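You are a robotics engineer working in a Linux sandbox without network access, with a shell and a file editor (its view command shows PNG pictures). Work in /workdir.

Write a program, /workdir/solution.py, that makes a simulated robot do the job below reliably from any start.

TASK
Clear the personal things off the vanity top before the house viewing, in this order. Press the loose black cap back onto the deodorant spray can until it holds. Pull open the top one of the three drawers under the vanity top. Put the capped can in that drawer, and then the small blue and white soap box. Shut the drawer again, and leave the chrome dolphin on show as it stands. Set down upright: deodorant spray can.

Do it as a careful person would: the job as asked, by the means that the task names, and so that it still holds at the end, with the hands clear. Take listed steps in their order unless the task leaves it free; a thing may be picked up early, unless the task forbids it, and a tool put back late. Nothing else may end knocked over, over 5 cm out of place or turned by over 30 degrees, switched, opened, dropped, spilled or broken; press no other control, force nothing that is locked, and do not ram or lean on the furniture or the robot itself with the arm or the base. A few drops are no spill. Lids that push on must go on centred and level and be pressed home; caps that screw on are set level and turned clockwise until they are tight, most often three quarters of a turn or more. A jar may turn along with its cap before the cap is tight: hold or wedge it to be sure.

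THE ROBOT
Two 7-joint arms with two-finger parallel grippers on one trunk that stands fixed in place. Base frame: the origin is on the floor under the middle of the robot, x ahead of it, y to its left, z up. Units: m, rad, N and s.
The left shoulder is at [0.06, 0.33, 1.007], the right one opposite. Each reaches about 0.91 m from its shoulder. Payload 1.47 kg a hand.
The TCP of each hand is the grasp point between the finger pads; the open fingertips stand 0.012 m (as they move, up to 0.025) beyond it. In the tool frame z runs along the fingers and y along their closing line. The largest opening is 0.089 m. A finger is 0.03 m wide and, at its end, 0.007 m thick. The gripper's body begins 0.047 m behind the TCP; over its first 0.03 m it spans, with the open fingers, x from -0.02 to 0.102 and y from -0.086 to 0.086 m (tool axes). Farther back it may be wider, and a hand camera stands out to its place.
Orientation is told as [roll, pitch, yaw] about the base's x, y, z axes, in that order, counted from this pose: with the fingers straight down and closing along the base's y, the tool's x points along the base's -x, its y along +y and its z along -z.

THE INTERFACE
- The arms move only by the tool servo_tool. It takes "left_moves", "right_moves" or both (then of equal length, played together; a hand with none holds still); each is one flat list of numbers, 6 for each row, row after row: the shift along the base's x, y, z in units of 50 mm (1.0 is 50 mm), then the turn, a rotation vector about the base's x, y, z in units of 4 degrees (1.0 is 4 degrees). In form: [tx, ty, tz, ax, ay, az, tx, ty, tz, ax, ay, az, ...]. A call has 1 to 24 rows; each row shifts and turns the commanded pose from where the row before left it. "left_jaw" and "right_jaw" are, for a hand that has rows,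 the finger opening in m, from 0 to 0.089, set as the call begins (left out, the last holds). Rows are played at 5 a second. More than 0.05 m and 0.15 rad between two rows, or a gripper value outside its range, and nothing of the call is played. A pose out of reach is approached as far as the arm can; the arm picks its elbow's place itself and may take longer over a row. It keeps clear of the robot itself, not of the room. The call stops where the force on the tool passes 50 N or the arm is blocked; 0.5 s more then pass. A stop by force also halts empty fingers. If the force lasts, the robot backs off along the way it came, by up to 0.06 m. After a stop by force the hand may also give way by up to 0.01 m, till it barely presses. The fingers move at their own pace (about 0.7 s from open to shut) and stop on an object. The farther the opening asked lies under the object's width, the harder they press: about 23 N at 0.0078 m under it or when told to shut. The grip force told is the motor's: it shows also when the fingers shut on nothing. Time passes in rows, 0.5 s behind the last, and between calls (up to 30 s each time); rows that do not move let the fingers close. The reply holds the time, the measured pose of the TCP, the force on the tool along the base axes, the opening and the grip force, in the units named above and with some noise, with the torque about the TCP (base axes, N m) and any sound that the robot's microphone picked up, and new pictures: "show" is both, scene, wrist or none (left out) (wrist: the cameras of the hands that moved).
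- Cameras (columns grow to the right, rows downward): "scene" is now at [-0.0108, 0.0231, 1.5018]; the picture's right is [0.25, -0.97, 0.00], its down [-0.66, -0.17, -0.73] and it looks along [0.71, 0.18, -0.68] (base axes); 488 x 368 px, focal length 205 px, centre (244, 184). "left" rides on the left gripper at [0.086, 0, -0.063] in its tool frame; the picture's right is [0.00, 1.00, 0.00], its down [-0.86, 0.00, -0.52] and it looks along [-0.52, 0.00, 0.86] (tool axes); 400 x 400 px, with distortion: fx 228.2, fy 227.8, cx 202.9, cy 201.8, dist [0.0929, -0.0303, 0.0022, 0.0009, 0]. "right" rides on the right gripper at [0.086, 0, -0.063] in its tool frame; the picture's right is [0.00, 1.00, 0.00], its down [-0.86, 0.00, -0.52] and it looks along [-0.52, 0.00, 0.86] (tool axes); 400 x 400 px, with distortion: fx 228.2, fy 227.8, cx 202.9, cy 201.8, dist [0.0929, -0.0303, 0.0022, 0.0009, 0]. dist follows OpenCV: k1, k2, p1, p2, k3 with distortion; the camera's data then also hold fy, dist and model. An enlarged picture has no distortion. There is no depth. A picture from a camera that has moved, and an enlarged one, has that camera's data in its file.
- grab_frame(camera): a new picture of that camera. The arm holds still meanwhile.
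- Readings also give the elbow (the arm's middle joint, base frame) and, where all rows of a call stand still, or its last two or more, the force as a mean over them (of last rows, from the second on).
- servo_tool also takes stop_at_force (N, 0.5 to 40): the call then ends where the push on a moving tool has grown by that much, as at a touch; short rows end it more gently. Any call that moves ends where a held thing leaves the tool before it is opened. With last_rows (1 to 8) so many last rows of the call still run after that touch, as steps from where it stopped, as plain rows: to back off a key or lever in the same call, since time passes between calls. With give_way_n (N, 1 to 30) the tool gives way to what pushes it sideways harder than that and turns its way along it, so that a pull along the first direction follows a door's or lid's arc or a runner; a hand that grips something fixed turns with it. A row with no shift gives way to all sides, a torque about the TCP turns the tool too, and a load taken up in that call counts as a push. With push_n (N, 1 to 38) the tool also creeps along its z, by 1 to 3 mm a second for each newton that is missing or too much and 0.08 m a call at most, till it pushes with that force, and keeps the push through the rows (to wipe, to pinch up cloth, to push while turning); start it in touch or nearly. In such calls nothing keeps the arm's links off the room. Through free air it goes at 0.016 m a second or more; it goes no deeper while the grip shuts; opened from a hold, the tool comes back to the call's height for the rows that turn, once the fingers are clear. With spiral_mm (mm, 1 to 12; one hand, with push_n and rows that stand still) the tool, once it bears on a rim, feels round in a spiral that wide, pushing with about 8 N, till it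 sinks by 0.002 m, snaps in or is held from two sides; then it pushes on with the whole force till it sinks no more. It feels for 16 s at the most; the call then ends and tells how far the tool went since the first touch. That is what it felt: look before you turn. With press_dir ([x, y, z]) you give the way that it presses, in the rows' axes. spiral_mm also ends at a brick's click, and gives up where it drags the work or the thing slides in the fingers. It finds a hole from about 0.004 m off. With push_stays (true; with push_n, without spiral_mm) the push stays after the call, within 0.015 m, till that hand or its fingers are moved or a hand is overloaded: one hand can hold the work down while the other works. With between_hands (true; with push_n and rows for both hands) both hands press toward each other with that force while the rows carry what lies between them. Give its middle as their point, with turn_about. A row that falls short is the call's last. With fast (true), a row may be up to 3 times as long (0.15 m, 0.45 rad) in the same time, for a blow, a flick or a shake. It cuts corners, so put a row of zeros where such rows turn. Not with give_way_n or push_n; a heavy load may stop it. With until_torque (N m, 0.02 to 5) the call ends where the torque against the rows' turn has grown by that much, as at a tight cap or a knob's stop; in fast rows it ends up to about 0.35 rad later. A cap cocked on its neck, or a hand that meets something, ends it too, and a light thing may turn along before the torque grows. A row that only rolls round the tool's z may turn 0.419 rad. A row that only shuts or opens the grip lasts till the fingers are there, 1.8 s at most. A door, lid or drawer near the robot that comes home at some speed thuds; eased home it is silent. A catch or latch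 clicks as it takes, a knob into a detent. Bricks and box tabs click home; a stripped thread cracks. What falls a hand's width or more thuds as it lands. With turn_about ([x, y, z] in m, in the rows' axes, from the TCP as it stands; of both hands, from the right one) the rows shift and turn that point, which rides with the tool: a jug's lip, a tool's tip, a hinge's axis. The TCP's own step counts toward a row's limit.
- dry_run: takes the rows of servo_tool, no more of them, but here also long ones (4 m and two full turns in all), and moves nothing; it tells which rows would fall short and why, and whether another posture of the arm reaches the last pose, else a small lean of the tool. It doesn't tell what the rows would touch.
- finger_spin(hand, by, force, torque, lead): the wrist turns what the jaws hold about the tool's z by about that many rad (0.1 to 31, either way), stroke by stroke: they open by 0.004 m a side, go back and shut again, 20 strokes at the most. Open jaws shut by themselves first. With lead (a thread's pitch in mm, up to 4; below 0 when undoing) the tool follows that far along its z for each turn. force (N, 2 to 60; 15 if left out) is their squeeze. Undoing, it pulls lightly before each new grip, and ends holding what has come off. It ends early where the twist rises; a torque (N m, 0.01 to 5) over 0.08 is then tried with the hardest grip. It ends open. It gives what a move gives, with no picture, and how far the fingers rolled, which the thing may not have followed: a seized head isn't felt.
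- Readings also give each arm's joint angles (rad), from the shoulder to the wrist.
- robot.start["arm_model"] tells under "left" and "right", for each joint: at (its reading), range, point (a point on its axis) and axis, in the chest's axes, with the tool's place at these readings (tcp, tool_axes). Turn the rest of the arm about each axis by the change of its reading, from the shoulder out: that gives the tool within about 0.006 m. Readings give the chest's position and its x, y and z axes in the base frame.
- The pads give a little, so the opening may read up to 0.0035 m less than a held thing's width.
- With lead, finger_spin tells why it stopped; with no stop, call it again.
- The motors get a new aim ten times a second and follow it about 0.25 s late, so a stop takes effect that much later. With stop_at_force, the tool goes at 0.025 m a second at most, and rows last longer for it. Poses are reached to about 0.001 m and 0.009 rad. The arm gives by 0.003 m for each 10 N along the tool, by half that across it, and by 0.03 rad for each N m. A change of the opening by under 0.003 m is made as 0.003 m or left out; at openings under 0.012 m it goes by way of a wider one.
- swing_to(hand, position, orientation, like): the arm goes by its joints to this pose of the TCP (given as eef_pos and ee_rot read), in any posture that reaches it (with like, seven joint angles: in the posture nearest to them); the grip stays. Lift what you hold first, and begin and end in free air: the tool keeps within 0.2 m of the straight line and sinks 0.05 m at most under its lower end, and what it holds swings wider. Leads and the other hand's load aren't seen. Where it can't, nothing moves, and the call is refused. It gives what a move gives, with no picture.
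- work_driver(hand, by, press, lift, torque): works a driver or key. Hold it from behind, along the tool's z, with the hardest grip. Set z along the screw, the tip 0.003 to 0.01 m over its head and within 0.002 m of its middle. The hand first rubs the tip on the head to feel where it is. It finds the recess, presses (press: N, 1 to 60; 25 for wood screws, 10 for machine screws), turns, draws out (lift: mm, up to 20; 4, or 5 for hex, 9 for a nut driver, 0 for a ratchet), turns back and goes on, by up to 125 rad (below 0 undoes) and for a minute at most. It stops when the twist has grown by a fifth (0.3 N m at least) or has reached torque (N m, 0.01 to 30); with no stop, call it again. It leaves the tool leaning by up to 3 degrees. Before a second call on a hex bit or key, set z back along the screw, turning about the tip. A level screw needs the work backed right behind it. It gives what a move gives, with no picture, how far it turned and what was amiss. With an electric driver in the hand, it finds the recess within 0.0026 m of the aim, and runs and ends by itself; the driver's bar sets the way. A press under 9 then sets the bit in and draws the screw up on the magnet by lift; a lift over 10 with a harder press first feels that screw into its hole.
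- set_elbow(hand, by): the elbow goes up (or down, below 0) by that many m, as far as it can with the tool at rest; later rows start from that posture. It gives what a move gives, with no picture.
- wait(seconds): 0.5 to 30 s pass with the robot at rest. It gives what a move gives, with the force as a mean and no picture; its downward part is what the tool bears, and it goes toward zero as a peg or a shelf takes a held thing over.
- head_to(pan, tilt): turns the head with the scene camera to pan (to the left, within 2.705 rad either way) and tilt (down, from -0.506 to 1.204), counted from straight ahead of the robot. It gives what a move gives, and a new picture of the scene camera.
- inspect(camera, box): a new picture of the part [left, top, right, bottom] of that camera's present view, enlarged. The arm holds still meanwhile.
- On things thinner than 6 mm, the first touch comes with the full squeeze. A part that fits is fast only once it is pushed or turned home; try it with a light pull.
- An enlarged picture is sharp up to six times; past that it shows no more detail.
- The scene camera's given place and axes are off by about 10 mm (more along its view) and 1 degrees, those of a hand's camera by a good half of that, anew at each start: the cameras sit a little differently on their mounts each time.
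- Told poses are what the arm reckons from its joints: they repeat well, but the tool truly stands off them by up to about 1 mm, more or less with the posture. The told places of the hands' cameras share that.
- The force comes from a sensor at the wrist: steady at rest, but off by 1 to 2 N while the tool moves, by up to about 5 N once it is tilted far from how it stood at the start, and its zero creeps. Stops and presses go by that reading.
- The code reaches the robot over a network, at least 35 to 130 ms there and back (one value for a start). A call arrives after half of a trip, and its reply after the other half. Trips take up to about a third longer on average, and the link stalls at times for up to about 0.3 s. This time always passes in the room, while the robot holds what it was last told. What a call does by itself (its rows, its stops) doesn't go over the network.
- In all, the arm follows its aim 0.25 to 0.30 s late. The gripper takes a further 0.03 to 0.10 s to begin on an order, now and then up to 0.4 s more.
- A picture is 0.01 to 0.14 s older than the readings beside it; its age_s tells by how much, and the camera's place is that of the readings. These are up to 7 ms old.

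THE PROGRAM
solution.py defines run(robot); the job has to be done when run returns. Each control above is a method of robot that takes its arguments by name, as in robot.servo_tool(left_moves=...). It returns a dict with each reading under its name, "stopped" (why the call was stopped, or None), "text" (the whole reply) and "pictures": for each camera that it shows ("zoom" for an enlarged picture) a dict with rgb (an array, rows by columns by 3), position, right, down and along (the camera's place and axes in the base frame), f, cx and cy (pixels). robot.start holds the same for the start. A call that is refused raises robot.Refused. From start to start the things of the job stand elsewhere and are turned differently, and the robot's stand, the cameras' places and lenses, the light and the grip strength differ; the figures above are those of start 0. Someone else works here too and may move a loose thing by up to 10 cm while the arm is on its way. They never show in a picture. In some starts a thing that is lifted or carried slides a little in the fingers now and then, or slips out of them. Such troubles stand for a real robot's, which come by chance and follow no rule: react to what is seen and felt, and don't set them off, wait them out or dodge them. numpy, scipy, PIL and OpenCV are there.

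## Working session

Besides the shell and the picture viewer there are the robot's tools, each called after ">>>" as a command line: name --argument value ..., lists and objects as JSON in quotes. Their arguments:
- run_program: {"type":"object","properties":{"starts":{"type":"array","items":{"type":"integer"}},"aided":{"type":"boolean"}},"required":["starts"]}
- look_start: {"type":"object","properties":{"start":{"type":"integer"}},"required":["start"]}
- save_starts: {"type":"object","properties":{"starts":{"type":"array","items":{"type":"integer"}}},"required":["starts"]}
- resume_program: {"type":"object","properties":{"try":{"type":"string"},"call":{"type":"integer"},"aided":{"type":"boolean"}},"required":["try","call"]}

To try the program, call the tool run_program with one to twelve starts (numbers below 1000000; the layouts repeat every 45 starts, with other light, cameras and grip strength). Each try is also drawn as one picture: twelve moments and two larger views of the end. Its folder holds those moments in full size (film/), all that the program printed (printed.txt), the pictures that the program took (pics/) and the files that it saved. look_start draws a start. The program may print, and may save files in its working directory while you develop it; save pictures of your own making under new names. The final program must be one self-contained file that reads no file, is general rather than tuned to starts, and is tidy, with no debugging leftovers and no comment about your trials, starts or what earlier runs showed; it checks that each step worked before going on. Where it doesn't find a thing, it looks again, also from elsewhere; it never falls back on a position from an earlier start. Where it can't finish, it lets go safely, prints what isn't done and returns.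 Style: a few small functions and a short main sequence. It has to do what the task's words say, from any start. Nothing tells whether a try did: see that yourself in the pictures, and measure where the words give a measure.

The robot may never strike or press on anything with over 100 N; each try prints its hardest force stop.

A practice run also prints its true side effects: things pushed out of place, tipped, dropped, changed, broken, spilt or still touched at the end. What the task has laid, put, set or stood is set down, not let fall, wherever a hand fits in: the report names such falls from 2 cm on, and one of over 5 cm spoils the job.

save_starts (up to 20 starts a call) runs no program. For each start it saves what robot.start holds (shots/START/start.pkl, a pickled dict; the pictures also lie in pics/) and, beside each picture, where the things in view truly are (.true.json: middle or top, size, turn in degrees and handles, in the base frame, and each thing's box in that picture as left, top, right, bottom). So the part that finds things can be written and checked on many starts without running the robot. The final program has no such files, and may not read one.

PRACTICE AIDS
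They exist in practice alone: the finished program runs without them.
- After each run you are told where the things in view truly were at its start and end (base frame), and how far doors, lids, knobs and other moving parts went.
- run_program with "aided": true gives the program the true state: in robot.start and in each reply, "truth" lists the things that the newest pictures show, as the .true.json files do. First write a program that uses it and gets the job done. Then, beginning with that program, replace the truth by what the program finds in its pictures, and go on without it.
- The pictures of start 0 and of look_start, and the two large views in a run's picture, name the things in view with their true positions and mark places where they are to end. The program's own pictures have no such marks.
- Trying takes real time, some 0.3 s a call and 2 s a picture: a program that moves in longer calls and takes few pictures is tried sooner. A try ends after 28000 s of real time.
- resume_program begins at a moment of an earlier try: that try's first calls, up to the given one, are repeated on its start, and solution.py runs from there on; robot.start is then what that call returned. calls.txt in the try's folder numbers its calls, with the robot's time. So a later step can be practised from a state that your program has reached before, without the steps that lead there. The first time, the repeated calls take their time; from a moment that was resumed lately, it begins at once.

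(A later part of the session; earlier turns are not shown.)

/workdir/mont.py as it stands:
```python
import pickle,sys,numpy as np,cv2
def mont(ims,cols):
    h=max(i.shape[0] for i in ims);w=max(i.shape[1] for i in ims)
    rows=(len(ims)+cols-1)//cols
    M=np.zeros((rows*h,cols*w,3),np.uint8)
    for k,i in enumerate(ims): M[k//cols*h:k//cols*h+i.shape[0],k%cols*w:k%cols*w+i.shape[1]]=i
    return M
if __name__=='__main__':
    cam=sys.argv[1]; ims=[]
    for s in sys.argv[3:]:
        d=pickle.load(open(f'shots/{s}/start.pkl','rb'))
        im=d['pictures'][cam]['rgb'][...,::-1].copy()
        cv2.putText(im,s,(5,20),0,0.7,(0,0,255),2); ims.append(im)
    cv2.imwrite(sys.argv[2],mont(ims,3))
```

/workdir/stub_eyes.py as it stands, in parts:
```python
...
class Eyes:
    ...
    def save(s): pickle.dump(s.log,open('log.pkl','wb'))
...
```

>>> run_program --starts '[348,349,350,351,352,353,354,355,356,357]'

```text
start 348: the program ran to its end; ended at 669 s after 277 calls; force stops 0; side effects: none; picture: runs/056_start348/film.png
truly, at the start (base frame, m): deodorant can middle [0.626, 0.138, 0.927], turned -171.0 degrees; vanity top drawer middle [0.743, 0.06, 0.638], slid to 0.0 (shut 0.0, open 0.293); soap box middle [0.843, 0.002, 0.867], turned 55.0 degrees
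truly, at the end (base frame, m): deodorant can middle [0.703, -0.044, 0.673], turned 114.0 degrees; vanity top drawer middle [0.743, 0.06, 0.638], slid to -0.0 (shut 0.0, open 0.293); soap box middle [0.762, 0.135, 0.613], turned 75.0 degrees
truly, parts that move: vanity top drawer slides from 0 (shut) to 293 (open) mm: 0 at the start, 0 to 274.6 on the way, -0 at the end; side basin cold tap turns from 0 (shut) to 90 (open) degrees: 0 at the start, 0 to 0 on the way, 0 at the end; vanity middle drawer slides from 0 (shut) to 293 (open) mm: 0 at the start, 0 to 0 on the way, 0 at the end; side basin right door turns from 0 (shut) to 100 (open) degrees: 0 at the start, 0 to 0 on the way, 0 at the end

start 349: the program ran to its end; ended at 486 s after 206 calls; force stops 0; side effects: none; picture: runs/056_start349/film.png
truly, at the start (base frame, m): deodorant can middle [0.77, -0.267, 0.927], turned 30.0 degrees; vanity top drawer middle [0.793, 0.06, 0.638], slid to 0.0 (shut 0.0, open 0.293); soap box middle [0.744, 0.167, 0.867], turned -98.0 degrees; window basin hot tap middle [0.405, -0.878, 0.919], turned to 0.0 degrees (shut 0.0, open 90.0)
truly, at the end (base frame, m): deodorant can middle [0.75, -0.044, 0.673], turned 105.0 degrees; vanity top drawer middle [0.793, 0.06, 0.638], slid to -0.0 (shut 0.0, open 0.293); soap box middle [0.813, 0.136, 0.613], turned -120.0 degrees
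truly, parts that move: vanity top drawer slides from 0 (shut) to 293 (open) mm: 0 at the start, 0 to 273.3 on the way, -0 at the end; window basin hot tap turns from 0 (shut) to 90 (open) degrees: 0 at the start, 0 to 0 on the way, 0 at the end; vanity middle drawer slides from 0 (shut) to 293 (open) mm: 0 at the start, 0 to 0 on the way, 0 at the end; side basin cold tap turns from 0 (shut) to 90 (open) degrees: 0 at the start, 0 to 0 on the way, 0 at the end; side basin right door turns from 0 (shut) to 100 (open) degrees: 0 at the start, 0 to 0 on the way, 0 at the end

start 350: the program ran to its end; ended at 610 s after 246 calls; force stops 0; side effects: none; picture: runs/056_start350/film.png
truly, at the start (base frame, m): deodorant can middle [0.703, 0.049, 0.927], turned 128.0 degrees; vanity top drawer middle [0.743, 0.01, 0.638], slid to 0.0 (shut 0.0, open 0.293); soap box middle [0.822, 0.03, 0.867], turned -87.0 degrees
truly, at the end (base frame, m): deodorant can middle [0.703, -0.097, 0.673], turned 53.0 degrees; vanity top drawer middle [0.743, 0.01, 0.638], slid to -0.0 (shut 0.0, open 0.293); soap box middle [0.742, 0.083, 0.613], turned -30.0 degrees
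truly, parts that move: vanity top drawer slides from 0 (shut) to 293 (open) mm: 0 at the start, 0 to 275.7 on the way, -0 at the end; side basin cold tap turns from 0 (shut) to 90 (open) degrees: 0 at the start, 0 to 0 on the way, 0 at the end; vanity middle drawer slides from 0 (shut) to 293 (open) mm: 0 at the start, 0 to 0 on the way, 0 at the end; side basin right door turns from 0 (shut) to 100 (open) degrees: 0 at the start, 0 to 0 on the way, 0 at the end

start 351: the program ran to its end; ended at 531 s after 223 calls; force stops 0; side effects: none; picture: runs/056_start351/film.png
truly, at the start (base frame, m): deodorant can middle [0.741, -0.003, 0.927], turned 16.0 degrees; vanity top drawer middle [0.743, 0.06, 0.638], slid to 0.0 (shut 0.0, open 0.293); soap box middle [0.616, 0.237, 0.867], turned -78.0 degrees
truly, at the end (base frame, m): deodorant can middle [0.701, -0.043, 0.673], turned -75.0 degrees; vanity top drawer middle [0.743, 0.06, 0.638], slid to -0.0 (shut 0.0, open 0.293); soap box middle [0.764, 0.133, 0.613], turned -91.0 degrees
truly, parts that move: vanity top drawer slides from 0 (shut) to 293 (open) mm: 0 at the start, 0 to 273.2 on the way, -0 at the end; side basin cold tap turns from 0 (shut) to 90 (open) degrees: 0 at the start, 0 to 0 on the way, 0 at the end; vanity middle drawer slides from 0 (shut) to 293 (open) mm: 0 at the start, 0 to 0 on the way, 0 at the end; side basin right door turns from 0 (shut) to 100 (open) degrees: 0 at the start, 0 to 0 on the way, 0 at the end

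start 352: the program ran to its end; ended at 540 s after 227 calls; force stops 0; side effects: none; picture: runs/056_start352/film.png
truly, at the start (base frame, m): deodorant can middle [0.777, -0.045, 0.927], turned -67.0 degrees; vanity top drawer middle [0.793, 0.06, 0.638], slid to 0.0 (shut 0.0, open 0.293); soap box middle [0.858, 0.051, 0.867], turned 35.0 degrees
truly, at the end (base frame, m): deodorant can middle [0.752, -0.047, 0.673], turned -12.0 degrees; vanity top drawer middle [0.793, 0.06, 0.638], slid to -0.0 (shut 0.0, open 0.293); soap box middle [0.81, 0.134, 0.613], turned 45.0 degrees
truly, parts that move: vanity top drawer slides from 0 (shut) to 293 (open) mm: 0 at the start, 0 to 272.4 on the way, -0 at the end; vanity middle drawer slides from 0 (shut) to 293 (open) mm: 0 at the start, 0 to 0 on the way, 0 at the end; side basin cold tap turns from 0 (shut) to 90 (open) degrees: 0 at the start, 0 to 0 on the way, 0 at the end; side basin right door turns from 0 (shut) to 100 (open) degrees: 0 at the start, 0 to 0 on the way, 0 at the end

start 353: the program ran to its end; ended at 527 s after 219 calls; force stops 0; side effects: none; picture: runs/056_start353/film.png
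truly, at the start (base frame, m): deodorant can middle [0.624, -0.158, 0.927], turned -43.0 degrees; vanity top drawer middle [0.743, 0.01, 0.638], slid to 0.0 (shut 0.0, open 0.293); soap box middle [0.665, 0.14, 0.867], turned -103.0 degrees; window basin hot tap middle [0.355, -0.928, 0.919], turned to 0.0 degrees (shut 0.0, open 90.0)
truly, at the end (base frame, m): deodorant can middle [0.702, -0.096, 0.673], turned 32.0 degrees; vanity top drawer middle [0.743, 0.01, 0.638], slid to 0.0 (shut 0.0, open 0.293); soap box middle [0.762, 0.084, 0.613], turned -120.0 degrees
truly, parts that move: vanity top drawer slides from 0 (shut) to 293 (open) mm: 0 at the start, 0 to 274.8 on the way, 0 at the end; window basin hot tap turns from 0 (shut) to 90 (open) degrees: 0 at the start, 0 to 0 on the way, 0 at the end; side basin cold tap turns from 0 (shut) to 90 (open) degrees: 0 at the start, 0 to 0 on the way, 0 at the end; vanity middle drawer slides from 0 (shut) to 293 (open) mm: 0 at the start, 0 to 0 on the way, 0 at the end; side basin right door turns from 0 (shut) to 100 (open) degrees: 0 at the start, 0 to 0 on the way, 0 at the end

start 354: the program ran to its end; ended at 505 s after 215 calls; force stops 0; side effects: none; picture: runs/056_start354/film.png
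truly, at the start (base frame, m): deodorant can middle [0.782, -0.16, 0.927], turned 13.0 degrees; vanity top drawer middle [0.693, 0.06, 0.638], slid to 0.0 (shut 0.0, open 0.293); soap box middle [0.678, 0.238, 0.867], turned -19.0 degrees; lid middle [0.68, -0.15, 0.871], turned 180.0 degrees
truly, at the end (base frame, m): deodorant can middle [0.652, -0.045, 0.673], turned 121.0 degrees; vanity top drawer middle [0.693, 0.06, 0.638], slid to -0.0 (shut 0.0, open 0.293); soap box middle [0.692, 0.135, 0.613], turned -46.0 degrees
truly, parts that move: vanity top drawer slides from 0 (shut) to 293 (open) mm: 0 at the start, 0 to 275.3 on the way, -0 at the end; vanity middle drawer slides from 0 (shut) to 293 (open) mm: 0 at the start, 0 to 0 on the way, 0 at the end; side basin cold tap turns from 0 (shut) to 90 (open) degrees: 0 at the start, 0 to 0 on the way, 0 at the end; side basin right door turns from 0 (shut) to 100 (open) degrees: 0 at the start, 0 to 0 on the way, 0 at the end

start 355: the program ran to its end; ended at 570 s after 232 calls; force stops 0; side effects: none; picture: runs/056_start355/film.png
truly, at the start (base frame, m): deodorant can middle [0.682, -0.105, 0.927], turned -110.0 degrees; vanity top drawer middle [0.793, 0.01, 0.638], slid to 0.0 (shut 0.0, open 0.293); soap box middle [0.848, 0.092, 0.867], turned 55.0 degrees
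truly, at the end (base frame, m): deodorant can middle [0.752, -0.096, 0.673], turned -50.0 degrees; vanity top drawer middle [0.793, 0.01, 0.638], slid to 0.0 (shut 0.0, open 0.293); soap box middle [0.772, 0.084, 0.613], turned 30.0 degrees
truly, parts that move: vanity top drawer slides from 0 (shut) to 293 (open) mm: 0 at the start, 0 to 270.1 on the way, 0 at the end; window basin hot tap turns from 0 (shut) to 90 (open) degrees: 0 at the start, 0 to 0 on the way, 0 at the end; vanity middle drawer slides from 0 (shut) to 293 (open) mm: 0 at the start, 0 to 0 on the way, 0 at the end; side basin hot tap turns from 0 (shut) to 90 (open) degrees: 0 at the start, 0 to 0 on the way, 0 at the end; side basin cold tap turns from 0 (shut) to 90 (open) degrees: 0 at the start, 0 to 0 on the way, 0 at the end; side basin right door turns from 0 (shut) to 100 (open) degrees: 0 at the start, 0 to 0 on the way, 0 at the end

start 356: the program ran to its end; ended at 544 s after 223 calls; force stops 0; side effects: none; picture: runs/056_start356/film.png
truly, at the start (base frame, m): deodorant can middle [0.697, 0.017, 0.927], turned 71.0 degrees; vanity top drawer middle [0.743, 0.06, 0.638], slid to 0.0 (shut 0.0, open 0.293); soap box middle [0.722, 0.155, 0.867], turned 25.0 degrees
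truly, at the end (base frame, m): deodorant can middle [0.702, -0.044, 0.673], turned -4.0 degrees; vanity top drawer middle [0.743, 0.06, 0.638], slid to -0.0 (shut 0.0, open 0.293); soap box middle [0.761, 0.136, 0.613], turned 90.0 degrees
truly, parts that move: vanity top drawer slides from 0 (shut) to 293 (open) mm: 0 at the start, 0 to 276.2 on the way, -0 at the end; window basin hot tap turns from 0 (shut) to 90 (open) degrees: 0 at the start, 0 to 0 on the way, 0 at the end; side basin cold tap turns from 0 (shut) to 90 (open) degrees: 0 at the start, 0 to 0 on the way, 0 at the end; vanity middle drawer slides from 0 (shut) to 293 (open) mm: 0 at the start, 0 to 0 on the way, 0 at the end; side basin right door turns from 0 (shut) to 100 (open) degrees: 0 at the start, 0 to 0 on the way, 0 at the end

start 357: the program ran to its end; ended at 498 s after 208 calls; force stops 0; side effects: none; picture: runs/056_start357/film.png
truly, at the start (base frame, m): deodorant can middle [0.856, 0.27, 0.927], turned -61.0 degrees; vanity top drawer middle [0.624, 0.285, 0.638], slid to 0.0 (shut 0.0, open 0.293); soap box middle [0.568, 0.264, 0.867], turned -40.0 degrees
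truly, at the end (base frame, m): deodorant can middle [0.668, 0.179, 0.673], turned -122.0 degrees; vanity top drawer middle [0.624, 0.285, 0.638], slid to -0.0 (shut 0.0, open 0.293); soap box middle [0.584, 0.35, 0.613], turned -91.0 degrees
truly, parts that move: vanity top drawer slides from 0 (shut) to 293 (open) mm: 0 at the start, 0 to 274.7 on the way, -0 at the end; side basin cold tap turns from 0 (shut) to 90 (open) degrees: 0 at the start, 0 to 0 on the way, 0 at the end; vanity middle drawer slides from 0 (shut) to 293 (open) mm: 0 at the start, 0 to 0 on the way, 0 at the end; side basin right door turns from 0 (shut) to 100 (open) degrees: 0 at the start, 0 to 0 on the way, 0 at the end
```

```bash
cd /workdir; cat endv.py; for s in 348 349 350 351 352 353 354 355 356 357; do echo "$s printed: [$(cat runs/056_start$s/printed.txt)] pics $(ls runs/056_start$s/pics/*zoom.png | wc -l)"; done; python endv.py 56 348 349 350 351 352 353 354 355 356 357; cmp solution.py keep_clean4.py && echo same
```

```text
# endv.py RUN starts.. : last drawer view, can close-up and soap close-up of each try
import sys,glob,cv2,numpy as np
from mont import mont
ims=[]
for s in sys.argv[2:]:
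    F=sorted(glob.glob(f'runs/{int(sys.argv[1]):03d}_start{s}/pics/*.png'))
    for f in F[-4:-1]:
        im=cv2.resize(cv2.imread(f),(250,250),interpolation=cv2.INTER_AREA);cv2.putText(im,f"{s} {f.split('/')[-1][:-4]}",(4,14),0,.45,(0,0,255));ims.append(im)
cv2.imwrite('v/a.png',mont(ims,6))
348 printed: [] pics 60
349 printed: [] pics 51
350 printed: [] pics 49
351 printed: [] pics 42
352 printed: [] pics 58
353 printed: [] pics 42
354 printed: [] pics 42
355 printed: [] pics 49
356 printed: [] pics 42
357 printed: [] pics 42
same
```

View /workdir/v/a.png

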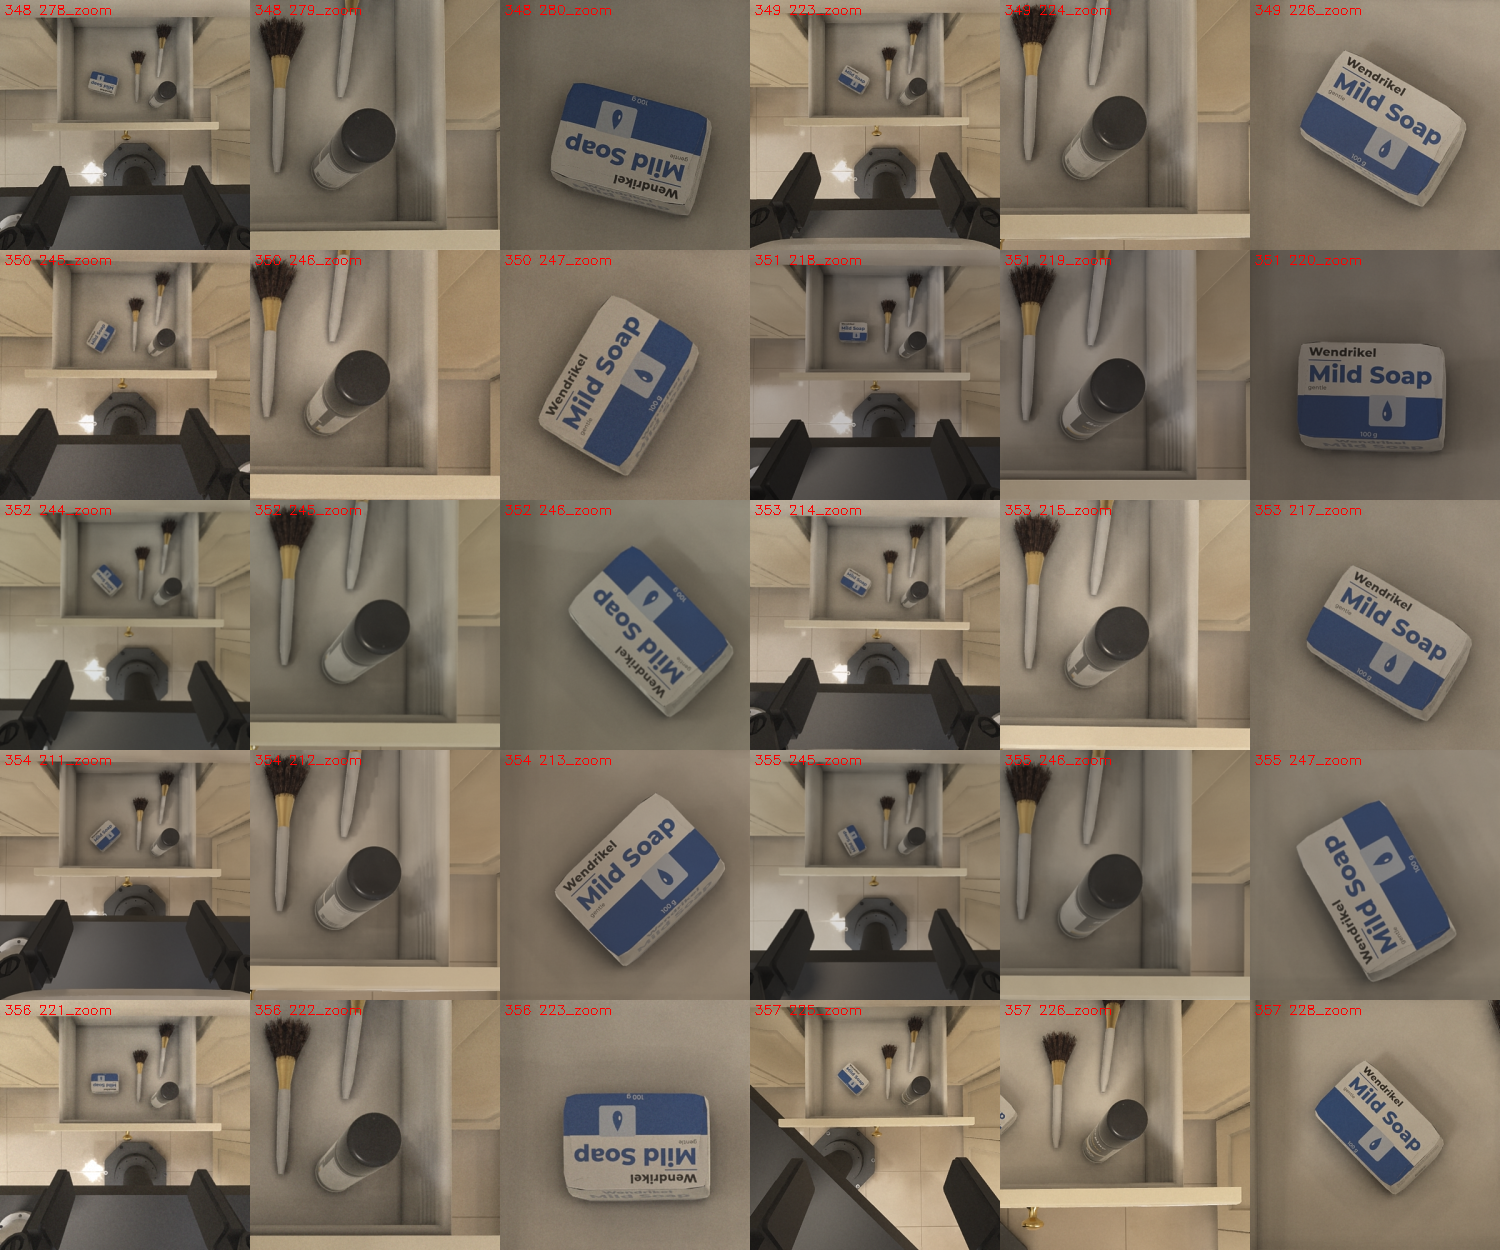

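```bash
cd /workdir; cat allv.py; for s in 348 349 350 352 355; do python allv.py 56 $s s$s; done; ls v | grep s3; python - <<'E'
import cv2,numpy as np
from mont import mont
ims=[]
for s in range(348,358):
    im=cv2.imread(f'runs/056_start{s}/film.png')[600:1000,50:590].copy();cv2.putText(im,str(s),(5,25),0,.8,(0,0,255),2);ims.append(im)
cv2.imwrite('v/ends.png',mont(ims,3))
E
```

```text
# allv.py RUN START [out] : all pictures of a try
import sys,glob,cv2,numpy as np
from mont import mont
F=sorted(glob.glob(f'runs/{int(sys.argv[1]):03d}_start{sys.argv[2]}/pics/*.png'))[6:];ims=[]
for f in F:
    im=cv2.resize(cv2.imread(f),(128,128),interpolation=cv2.INTER_AREA);cv2.putText(im,f.split('/')[-1][:3],(3,12),0,.4,(0,0,255));ims.append(im)
cv2.imwrite(f'v/{sys.argv[3] if len(sys.argv)>3 else "a"}.png',mont(ims,12))
s316.png
s317.png
s322.png
s323.png
s348.png
s349.png
s350.png
s352.png
s355.png
```

View /workdir/v/ends.png

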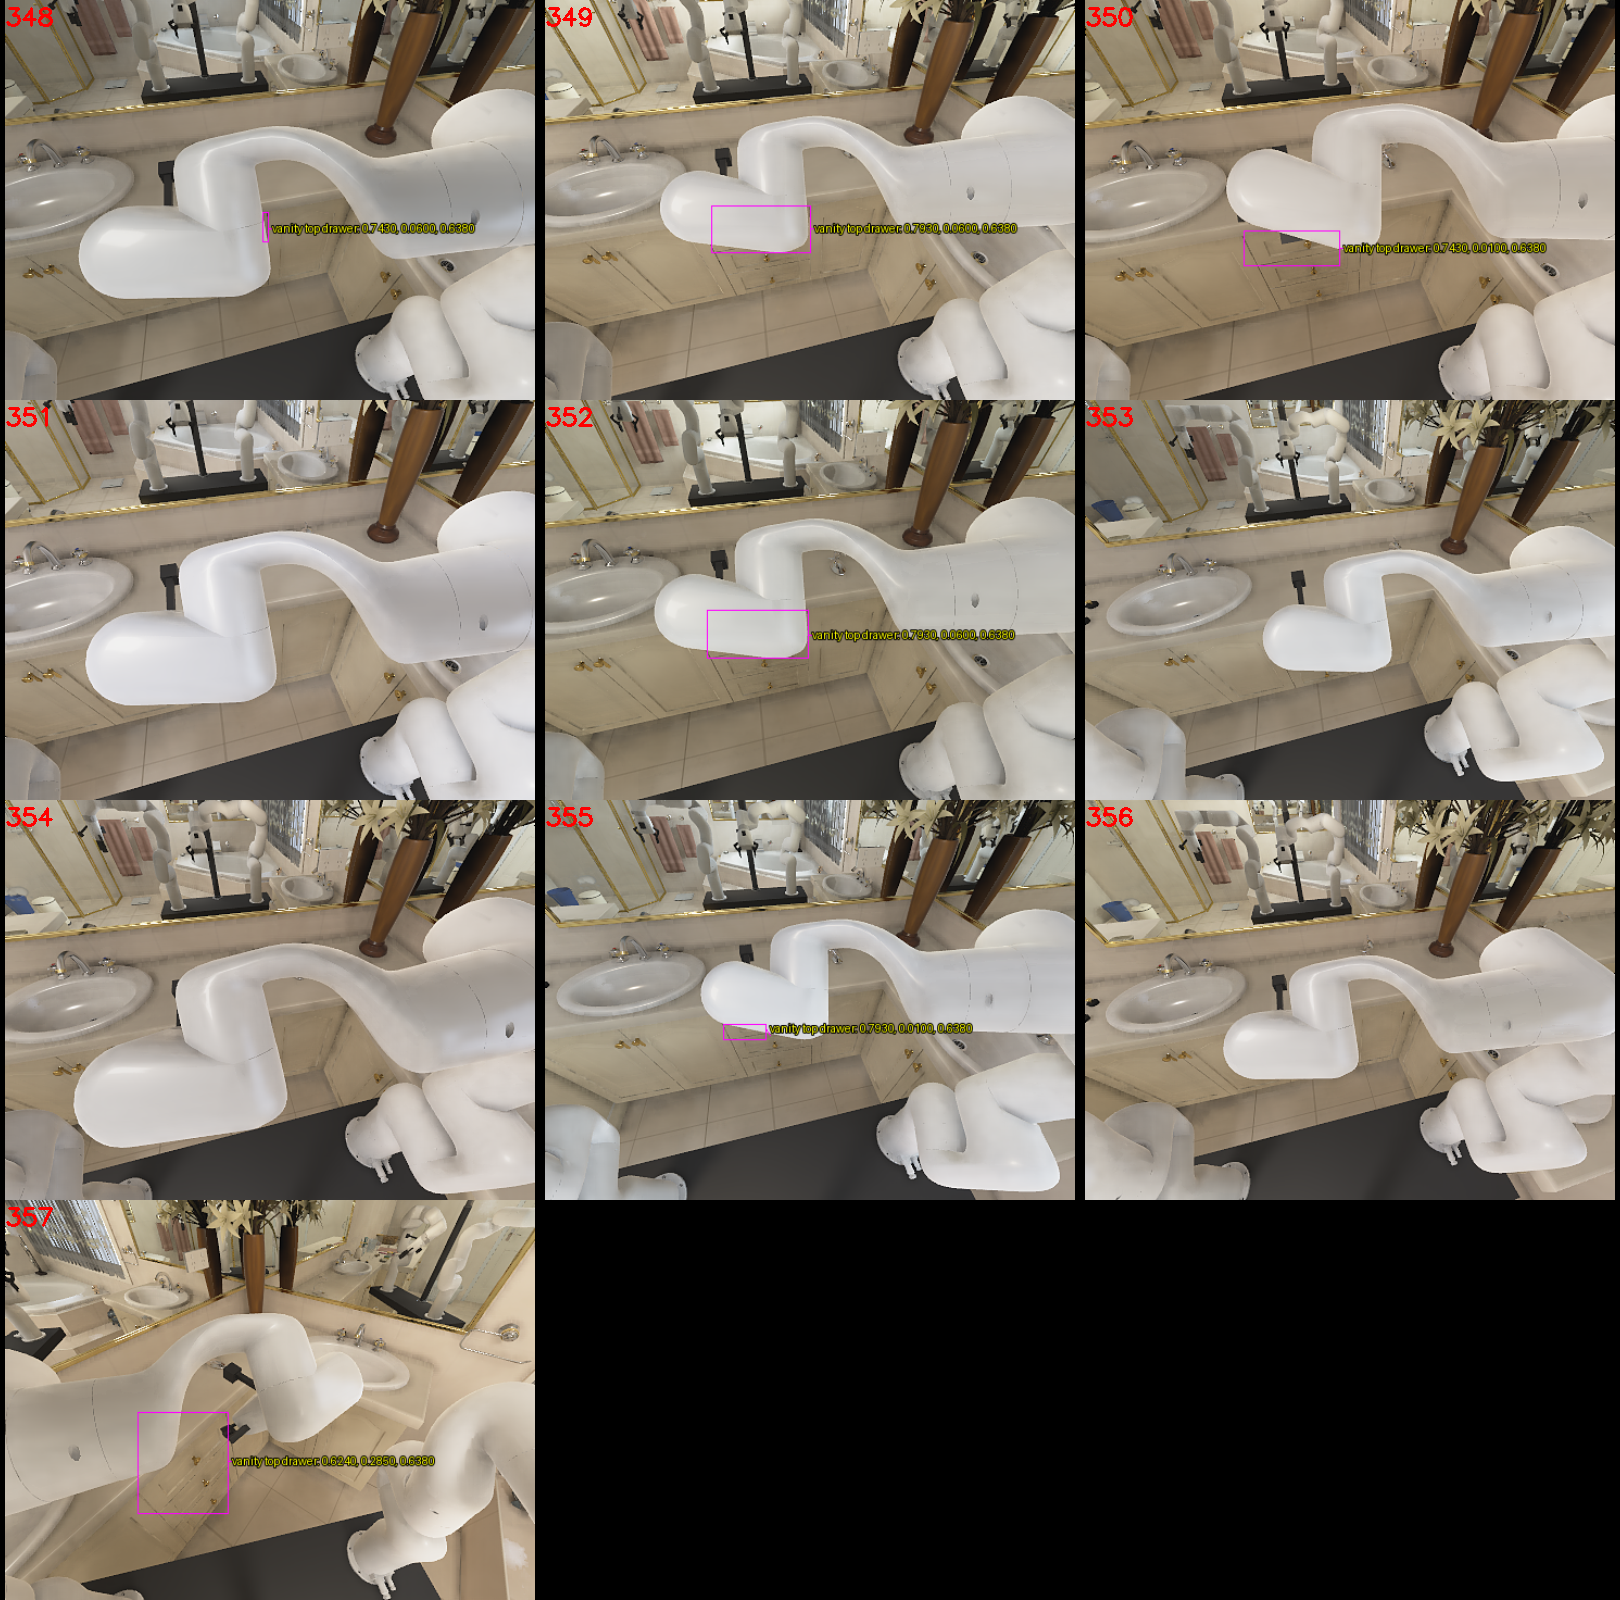

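View /workdir/v/s348.png

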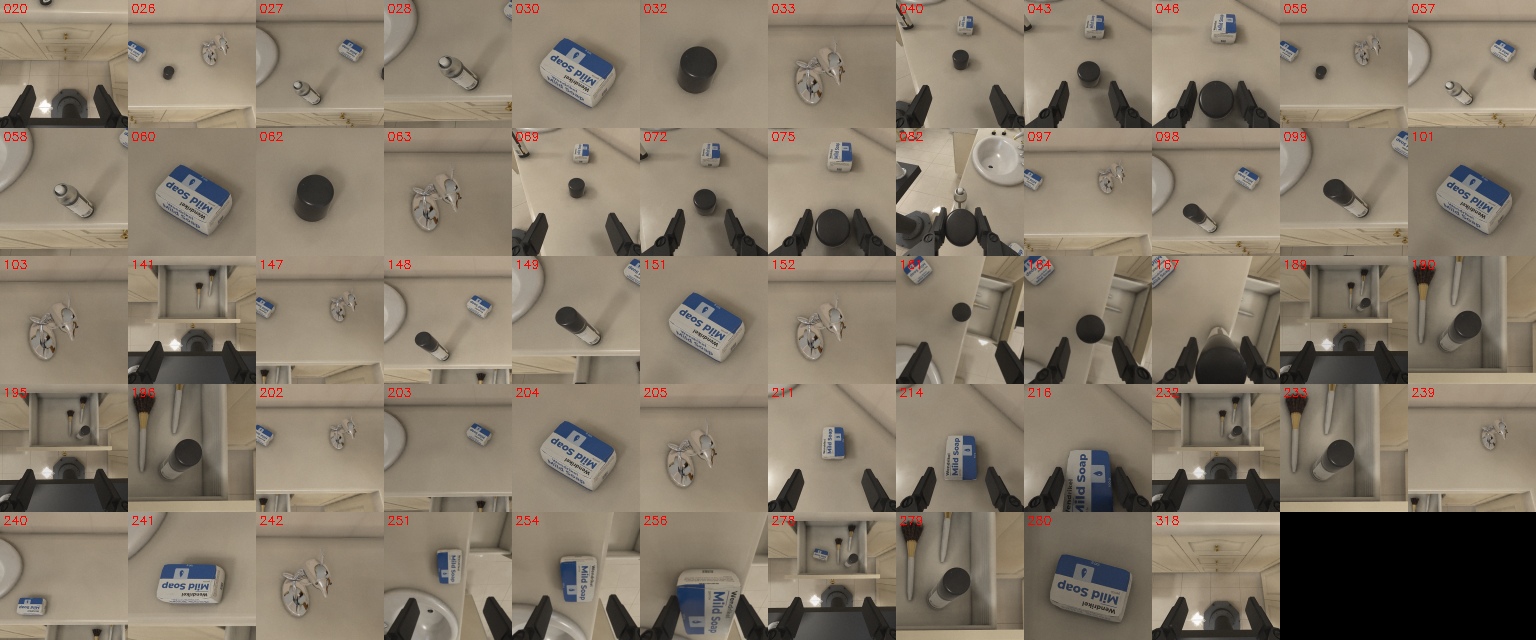

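View /workdir/v/s349.png

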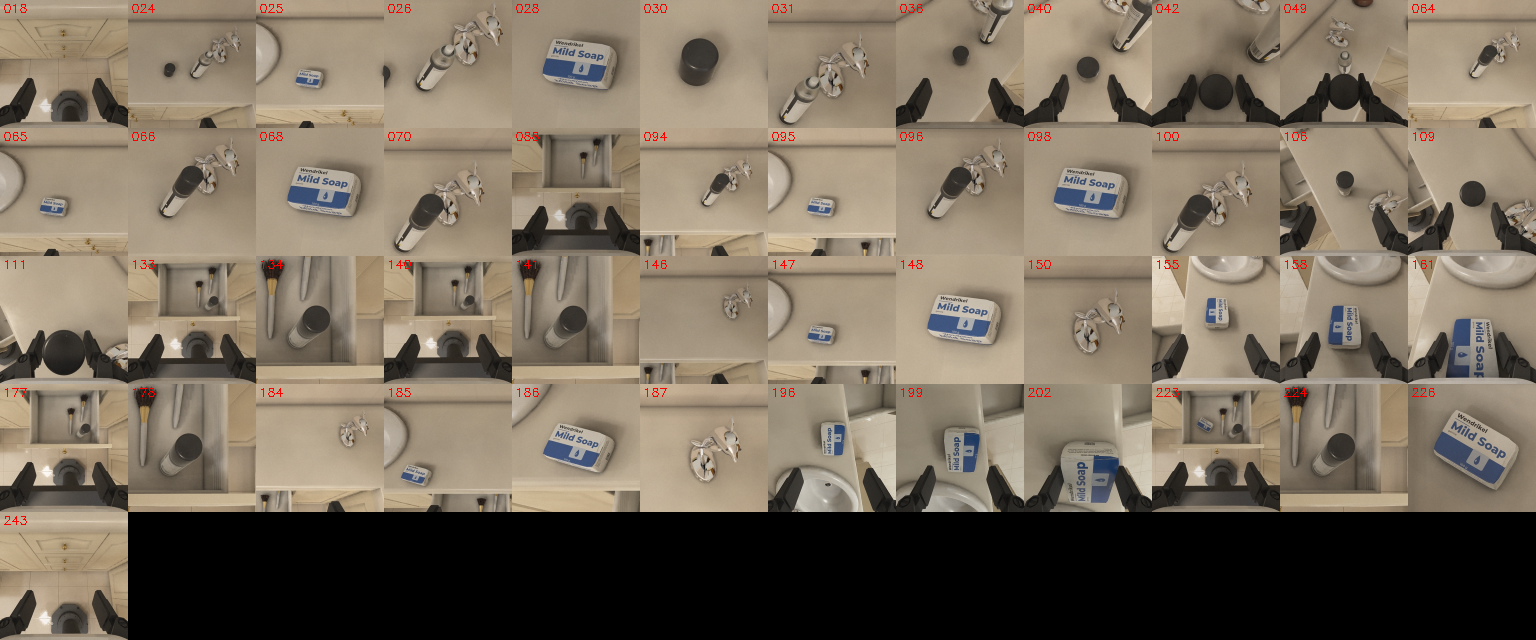

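View /workdir/v/s350.png

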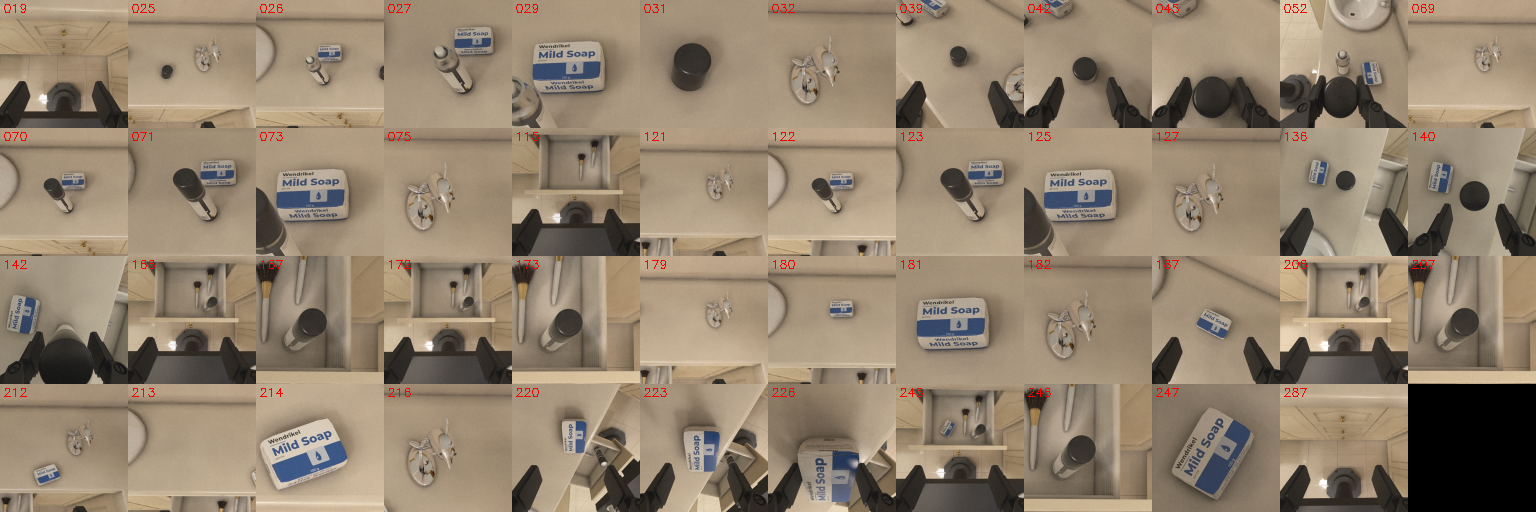

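View /workdir/v/s352.png

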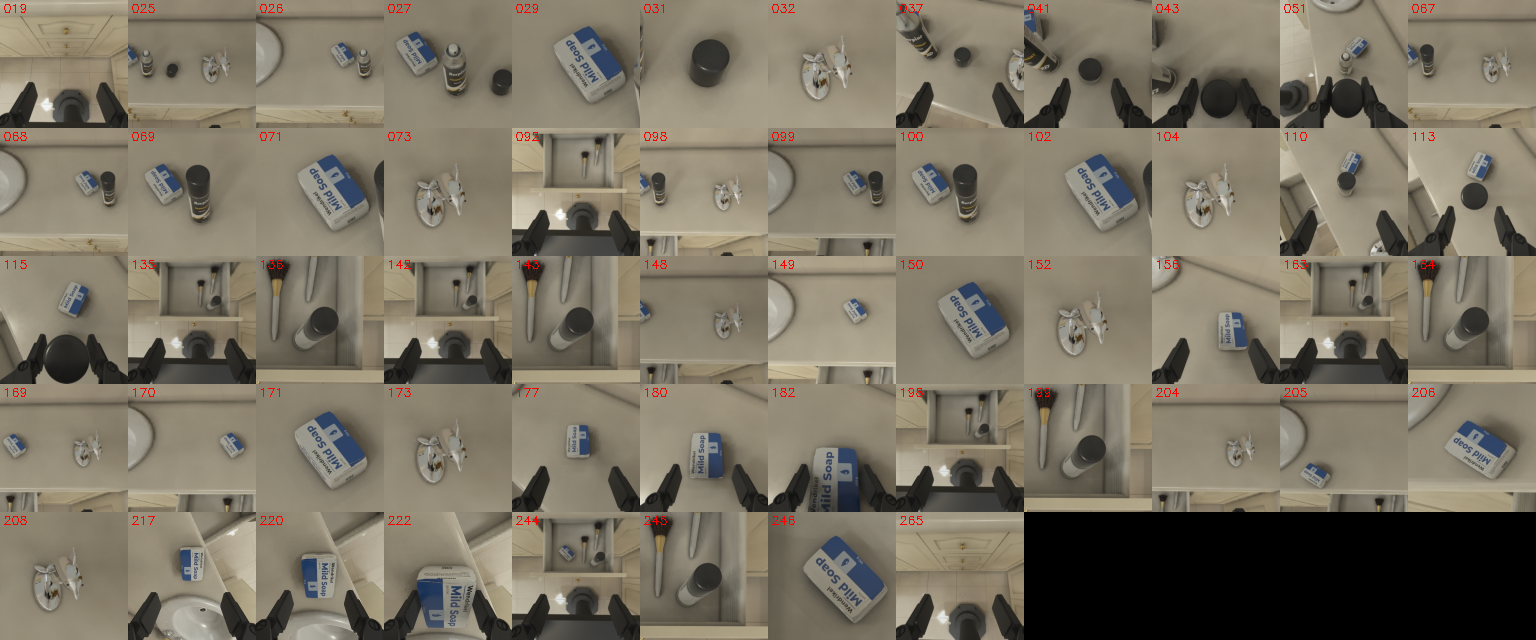

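View /workdir/v/s355.png

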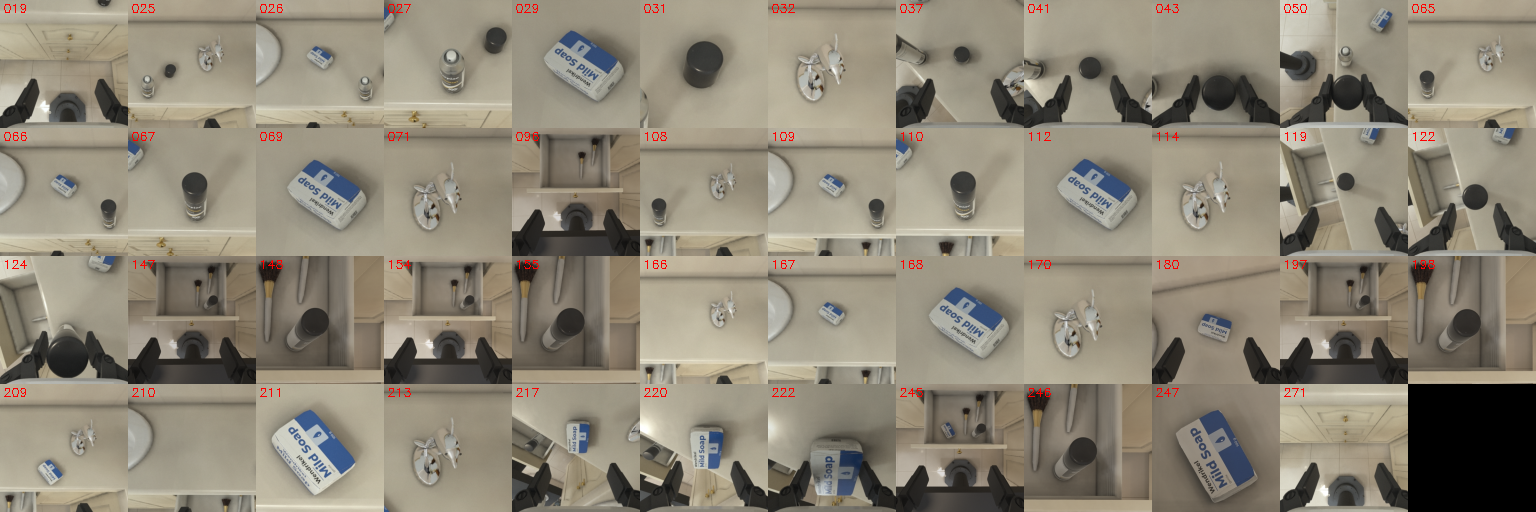

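```bash
cd /workdir; python - <<'E'
for s in range(348,358):
    L=[l.split() for l in open(f'runs/056_start{s}/calls.txt') if l[0].isdigit()]
    print(s,''.join({'servo_tool':'m','swing_to':'~','inspect':'I','head_to':'H'}[l[3]] for l in L))
E
sed -n '34,50p' runs/056_start348/calls.txt; grep -n -i "start [0-9]\|trial\|run 0\|debug\|pickle\|open(" solution.py | head; head -20 solution.py
python - <<'E'
from PIL import Image
ims=[Image.open(f'/workdir/runs/056_start348/pics/{n}_zoom.png') for n in('026','046','056')]+[Image.open(f'/workdir/runs/056_start352/pics/{n}_zoom.png') for n in('149','156','170')]
W=Image.new('RGB',(1200,800))
for i,m in enumerate(ims): W.paste(m.resize((400,400)),(400*(i%3),400*(i//3)))
W.save('/workdir/v/b.png')
E
```

```text
348 I~~~I~~~H~~~~mmIm~mmIIIIII~~mmImmImImmm~~mmIIIIII~~mmImmImImmmmmImmmmmmmm~~mmIIIII~~~~~~mmmmmmmmm~mmmmmmmm~~~~~~mmIm~mmIIIII~~~~~mmImmImImmmmmmmmmmmm~~~~~mmIIm~mmIIm~mmIIII~~mmImmImImmmmmmmmmm~~mmIIm~mmIIII~~~~~mmImmImImmmmmmmmmmmm~~~~~mmIIIm~~~~~~mmmmmmmm~~~~~~~mmmmmmmmm~mmIm
349 I~~~I~~H~~~mmIm~mmIIIIII~mmImmImImmmmImmmmmmmm~mmIIIII~mmmmmmmmm~mmIm~mmIIIII~~mmImmImImmmmmmmmmmmmm~~mmIIm~mmIIm~mmIIII~~mmImmImImmmmmmmmmm~~mmIIm~mmIIII~~~~~mmImmImImmmmmmmmmmmm~~~~~mmIIIm~mmmmmmmmmm~mmIm
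350 I~~~I~~~H~~~mmIm~mmIIIIII~~mmImmImImmmmmImmmmmmmm~~mmIIIII~~~~~~mmmmmmmmm~mmmmmmmm~~~~~~mmIm~mmIIIII~~~~~mmImmImImmmmmmmmmmmm~~~~~~mmIIm~mmIIm~mmIIII~mmImmmmmmmmmmm~~~mmIIm~mmIIII~mmImmImImmmmmmmmmmmmm~~mmIIIm~~~~~~mmmmmmmm~~~~~~~mmmmmmmmm~~~mmIm
351 I~~~I~~~H~~~mmIm~mmIIIIII~~mmImmImImmmmImmmmmmmm~~mmIIIII~~~~~~mmmmmmmmm~mmmmmmmm~~~~~~mmIm~mmIIIII~~~~~mmImmImImmmmmmmmmmmmmmm~~~~~mmIIm~mmIIm~mmIIII~~~~~mmImmImImmmmmmmmmmmm~~~~~mmIIIm~~~~~~~mmmmmmmm~~~~~~~mmmmmmmmmm~mmIm
352 I~~~I~~~H~~~mmIm~mmIIIIII~mmImmImImmmmmImmmmmmmm~~mmIIIII~mmmmmmmmmm~mmIm~mmIIIII~~mmImmImImmmmmmmmmmmm~~mmIIm~mmIIm~mmIIII~mmIm~~mmIIm~mmIIII~mmImmImImmmmmmmmmm~mmIIm~mmIIII~~~~~mmImmImImmmmmmmmmmmm~~~~~mmIIIm~mmmmmmmmmmm~mmIm
353 I~~~I~~H~~~mmIm~~~~~~mmIIIIII~~mmImmImImmmmImmmmmmmm~~mmIIIII~~~~~~mmmmmmmmm~mmmmmmmm~~~~~~mmIm~mmIIIII~mmImmImImmmmmmmmmmmmm~~mmIIm~mmIIm~mmIIII~~~~~mmImmImImmmmmmmmmmmm~~~~~~mmIIIm~~~~~~mmmmmmmm~~~~~~~mmmmmmmmm~~~mmIm
354 I~~~I~~~H~~~mmIm~mmIIIIII~mmImmImImmmmImmmmmmmm~mmIIIII~mmmmmmmm~~~~~~~mmmmmmmm~~~~~~~mmIm~mmIIIII~mmImmImImmmmmmmmmmmmmm~~mmIIm~mmIIm~mmIIII~~~~~mmImmImImmmmmmmmmmmmm~~~~~~mmIIIm~~~~~~~mmmmmmmm~~~~~~~mmmmmmmmm~mmIm
355 I~~~I~~~H~~~mmIm~mmIIIIII~mmImmImImmmmImmmmmmmm~mmIIIII~mmmmmmmmm~~~~~~~mmIm~~~~~~mmIIIII~mmImmImImmmmmmmmmmmm~~~~~mmIIm~mmIIm~~~~~~mmIIII~~~~~~mmImmmmmmmmmmm~~mmIIm~~~~~~mmIIII~mmImmImImmmmmmmmmmmm~~~~~~mmIIIm~~~~~~~mmmmmmmmmm~mmIm
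356 I~~~I~~~H~~~mmIm~mmIIIIII~~mmImmImImmmmmImmmmmmmm~~mmIIIII~~~~~~mmmmmmmmm~mmmmmmmm~~~~~~mmIm~mmIIIII~~~~~mmImmImImmmmmmmmmmmm~~~~~mmIIm~mmIIm~mmIIII~~~~~~mmImmImImmmmmmmmmmmmm~~~~~~mmIIIm~~~~~~~mmmmmmmm~~~~~~~mmmmmmmmm~mmIm
357 I~~~I~~~H~~~~mmIm~~~~~~mmIIIIII~~~~~~~mmImmImImmmmmImmmmmmmm~~~~~~~mmIIIII~~~~~~mmmmmmmmm~mmIm~~~~~~mmIIIII~~~~~~~mmImmImImmmmmmmmmmmm~~mmIIm~mmIIm~~~~~~mmIIII~~~~~mmImmImImmmmmmmmmmmm~mmIIIm~mmmmmmmmmmm~mmIm
34 73.2 s inspect
35 76.5 s servo_tool
36 76.6 s inspect
37 78.2 s servo_tool
38 79.8 s servo_tool
39 82.5 s servo_tool
40 85.0 s swing_to
41 87.3 s swing_to
42 88.9 s servo_tool
43 89.9 s servo_tool
44 90.0 s inspect
45 90.1 s inspect
46 103.6 s inspect
47 117.0 s inspect
48 118.7 s inspect
49 119.5 s inspect
50 122.8 s swing_to
1045:        def misses(trial):
1046:            return ((view.project(apply(pose_of(trial), edges.points)) - targets) * normals).sum(1)
1048:        def costs(trial):
1049:            scaled = misses(trial) * weights * 6 / reach
1050:            return np.r_[np.sign(scaled) * np.sqrt(np.log1p(scaled ** 2)), trial / spread]
"""Cap the deodorant can, then put it and the soap box away in the vanity's top drawer.

Poses are 4 x 4 matrices in the base frame. The vanity's frame has its origin on the floor
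under the top knob, x into the vanity and y to the left along it.
"""
from collections import namedtuple
from contextlib import suppress
from copy import copy
from itertools import product

import cv2
import numpy as np
from scipy.ndimage import map_coordinates, minimum_filter
from scipy.optimize import least_squares, linear_sum_assignment
from scipy.spatial.transform import Rotation

HANDS = ("left", "right")
OPEN = 0.089

# Sizes of the furniture and of the things (m).
```

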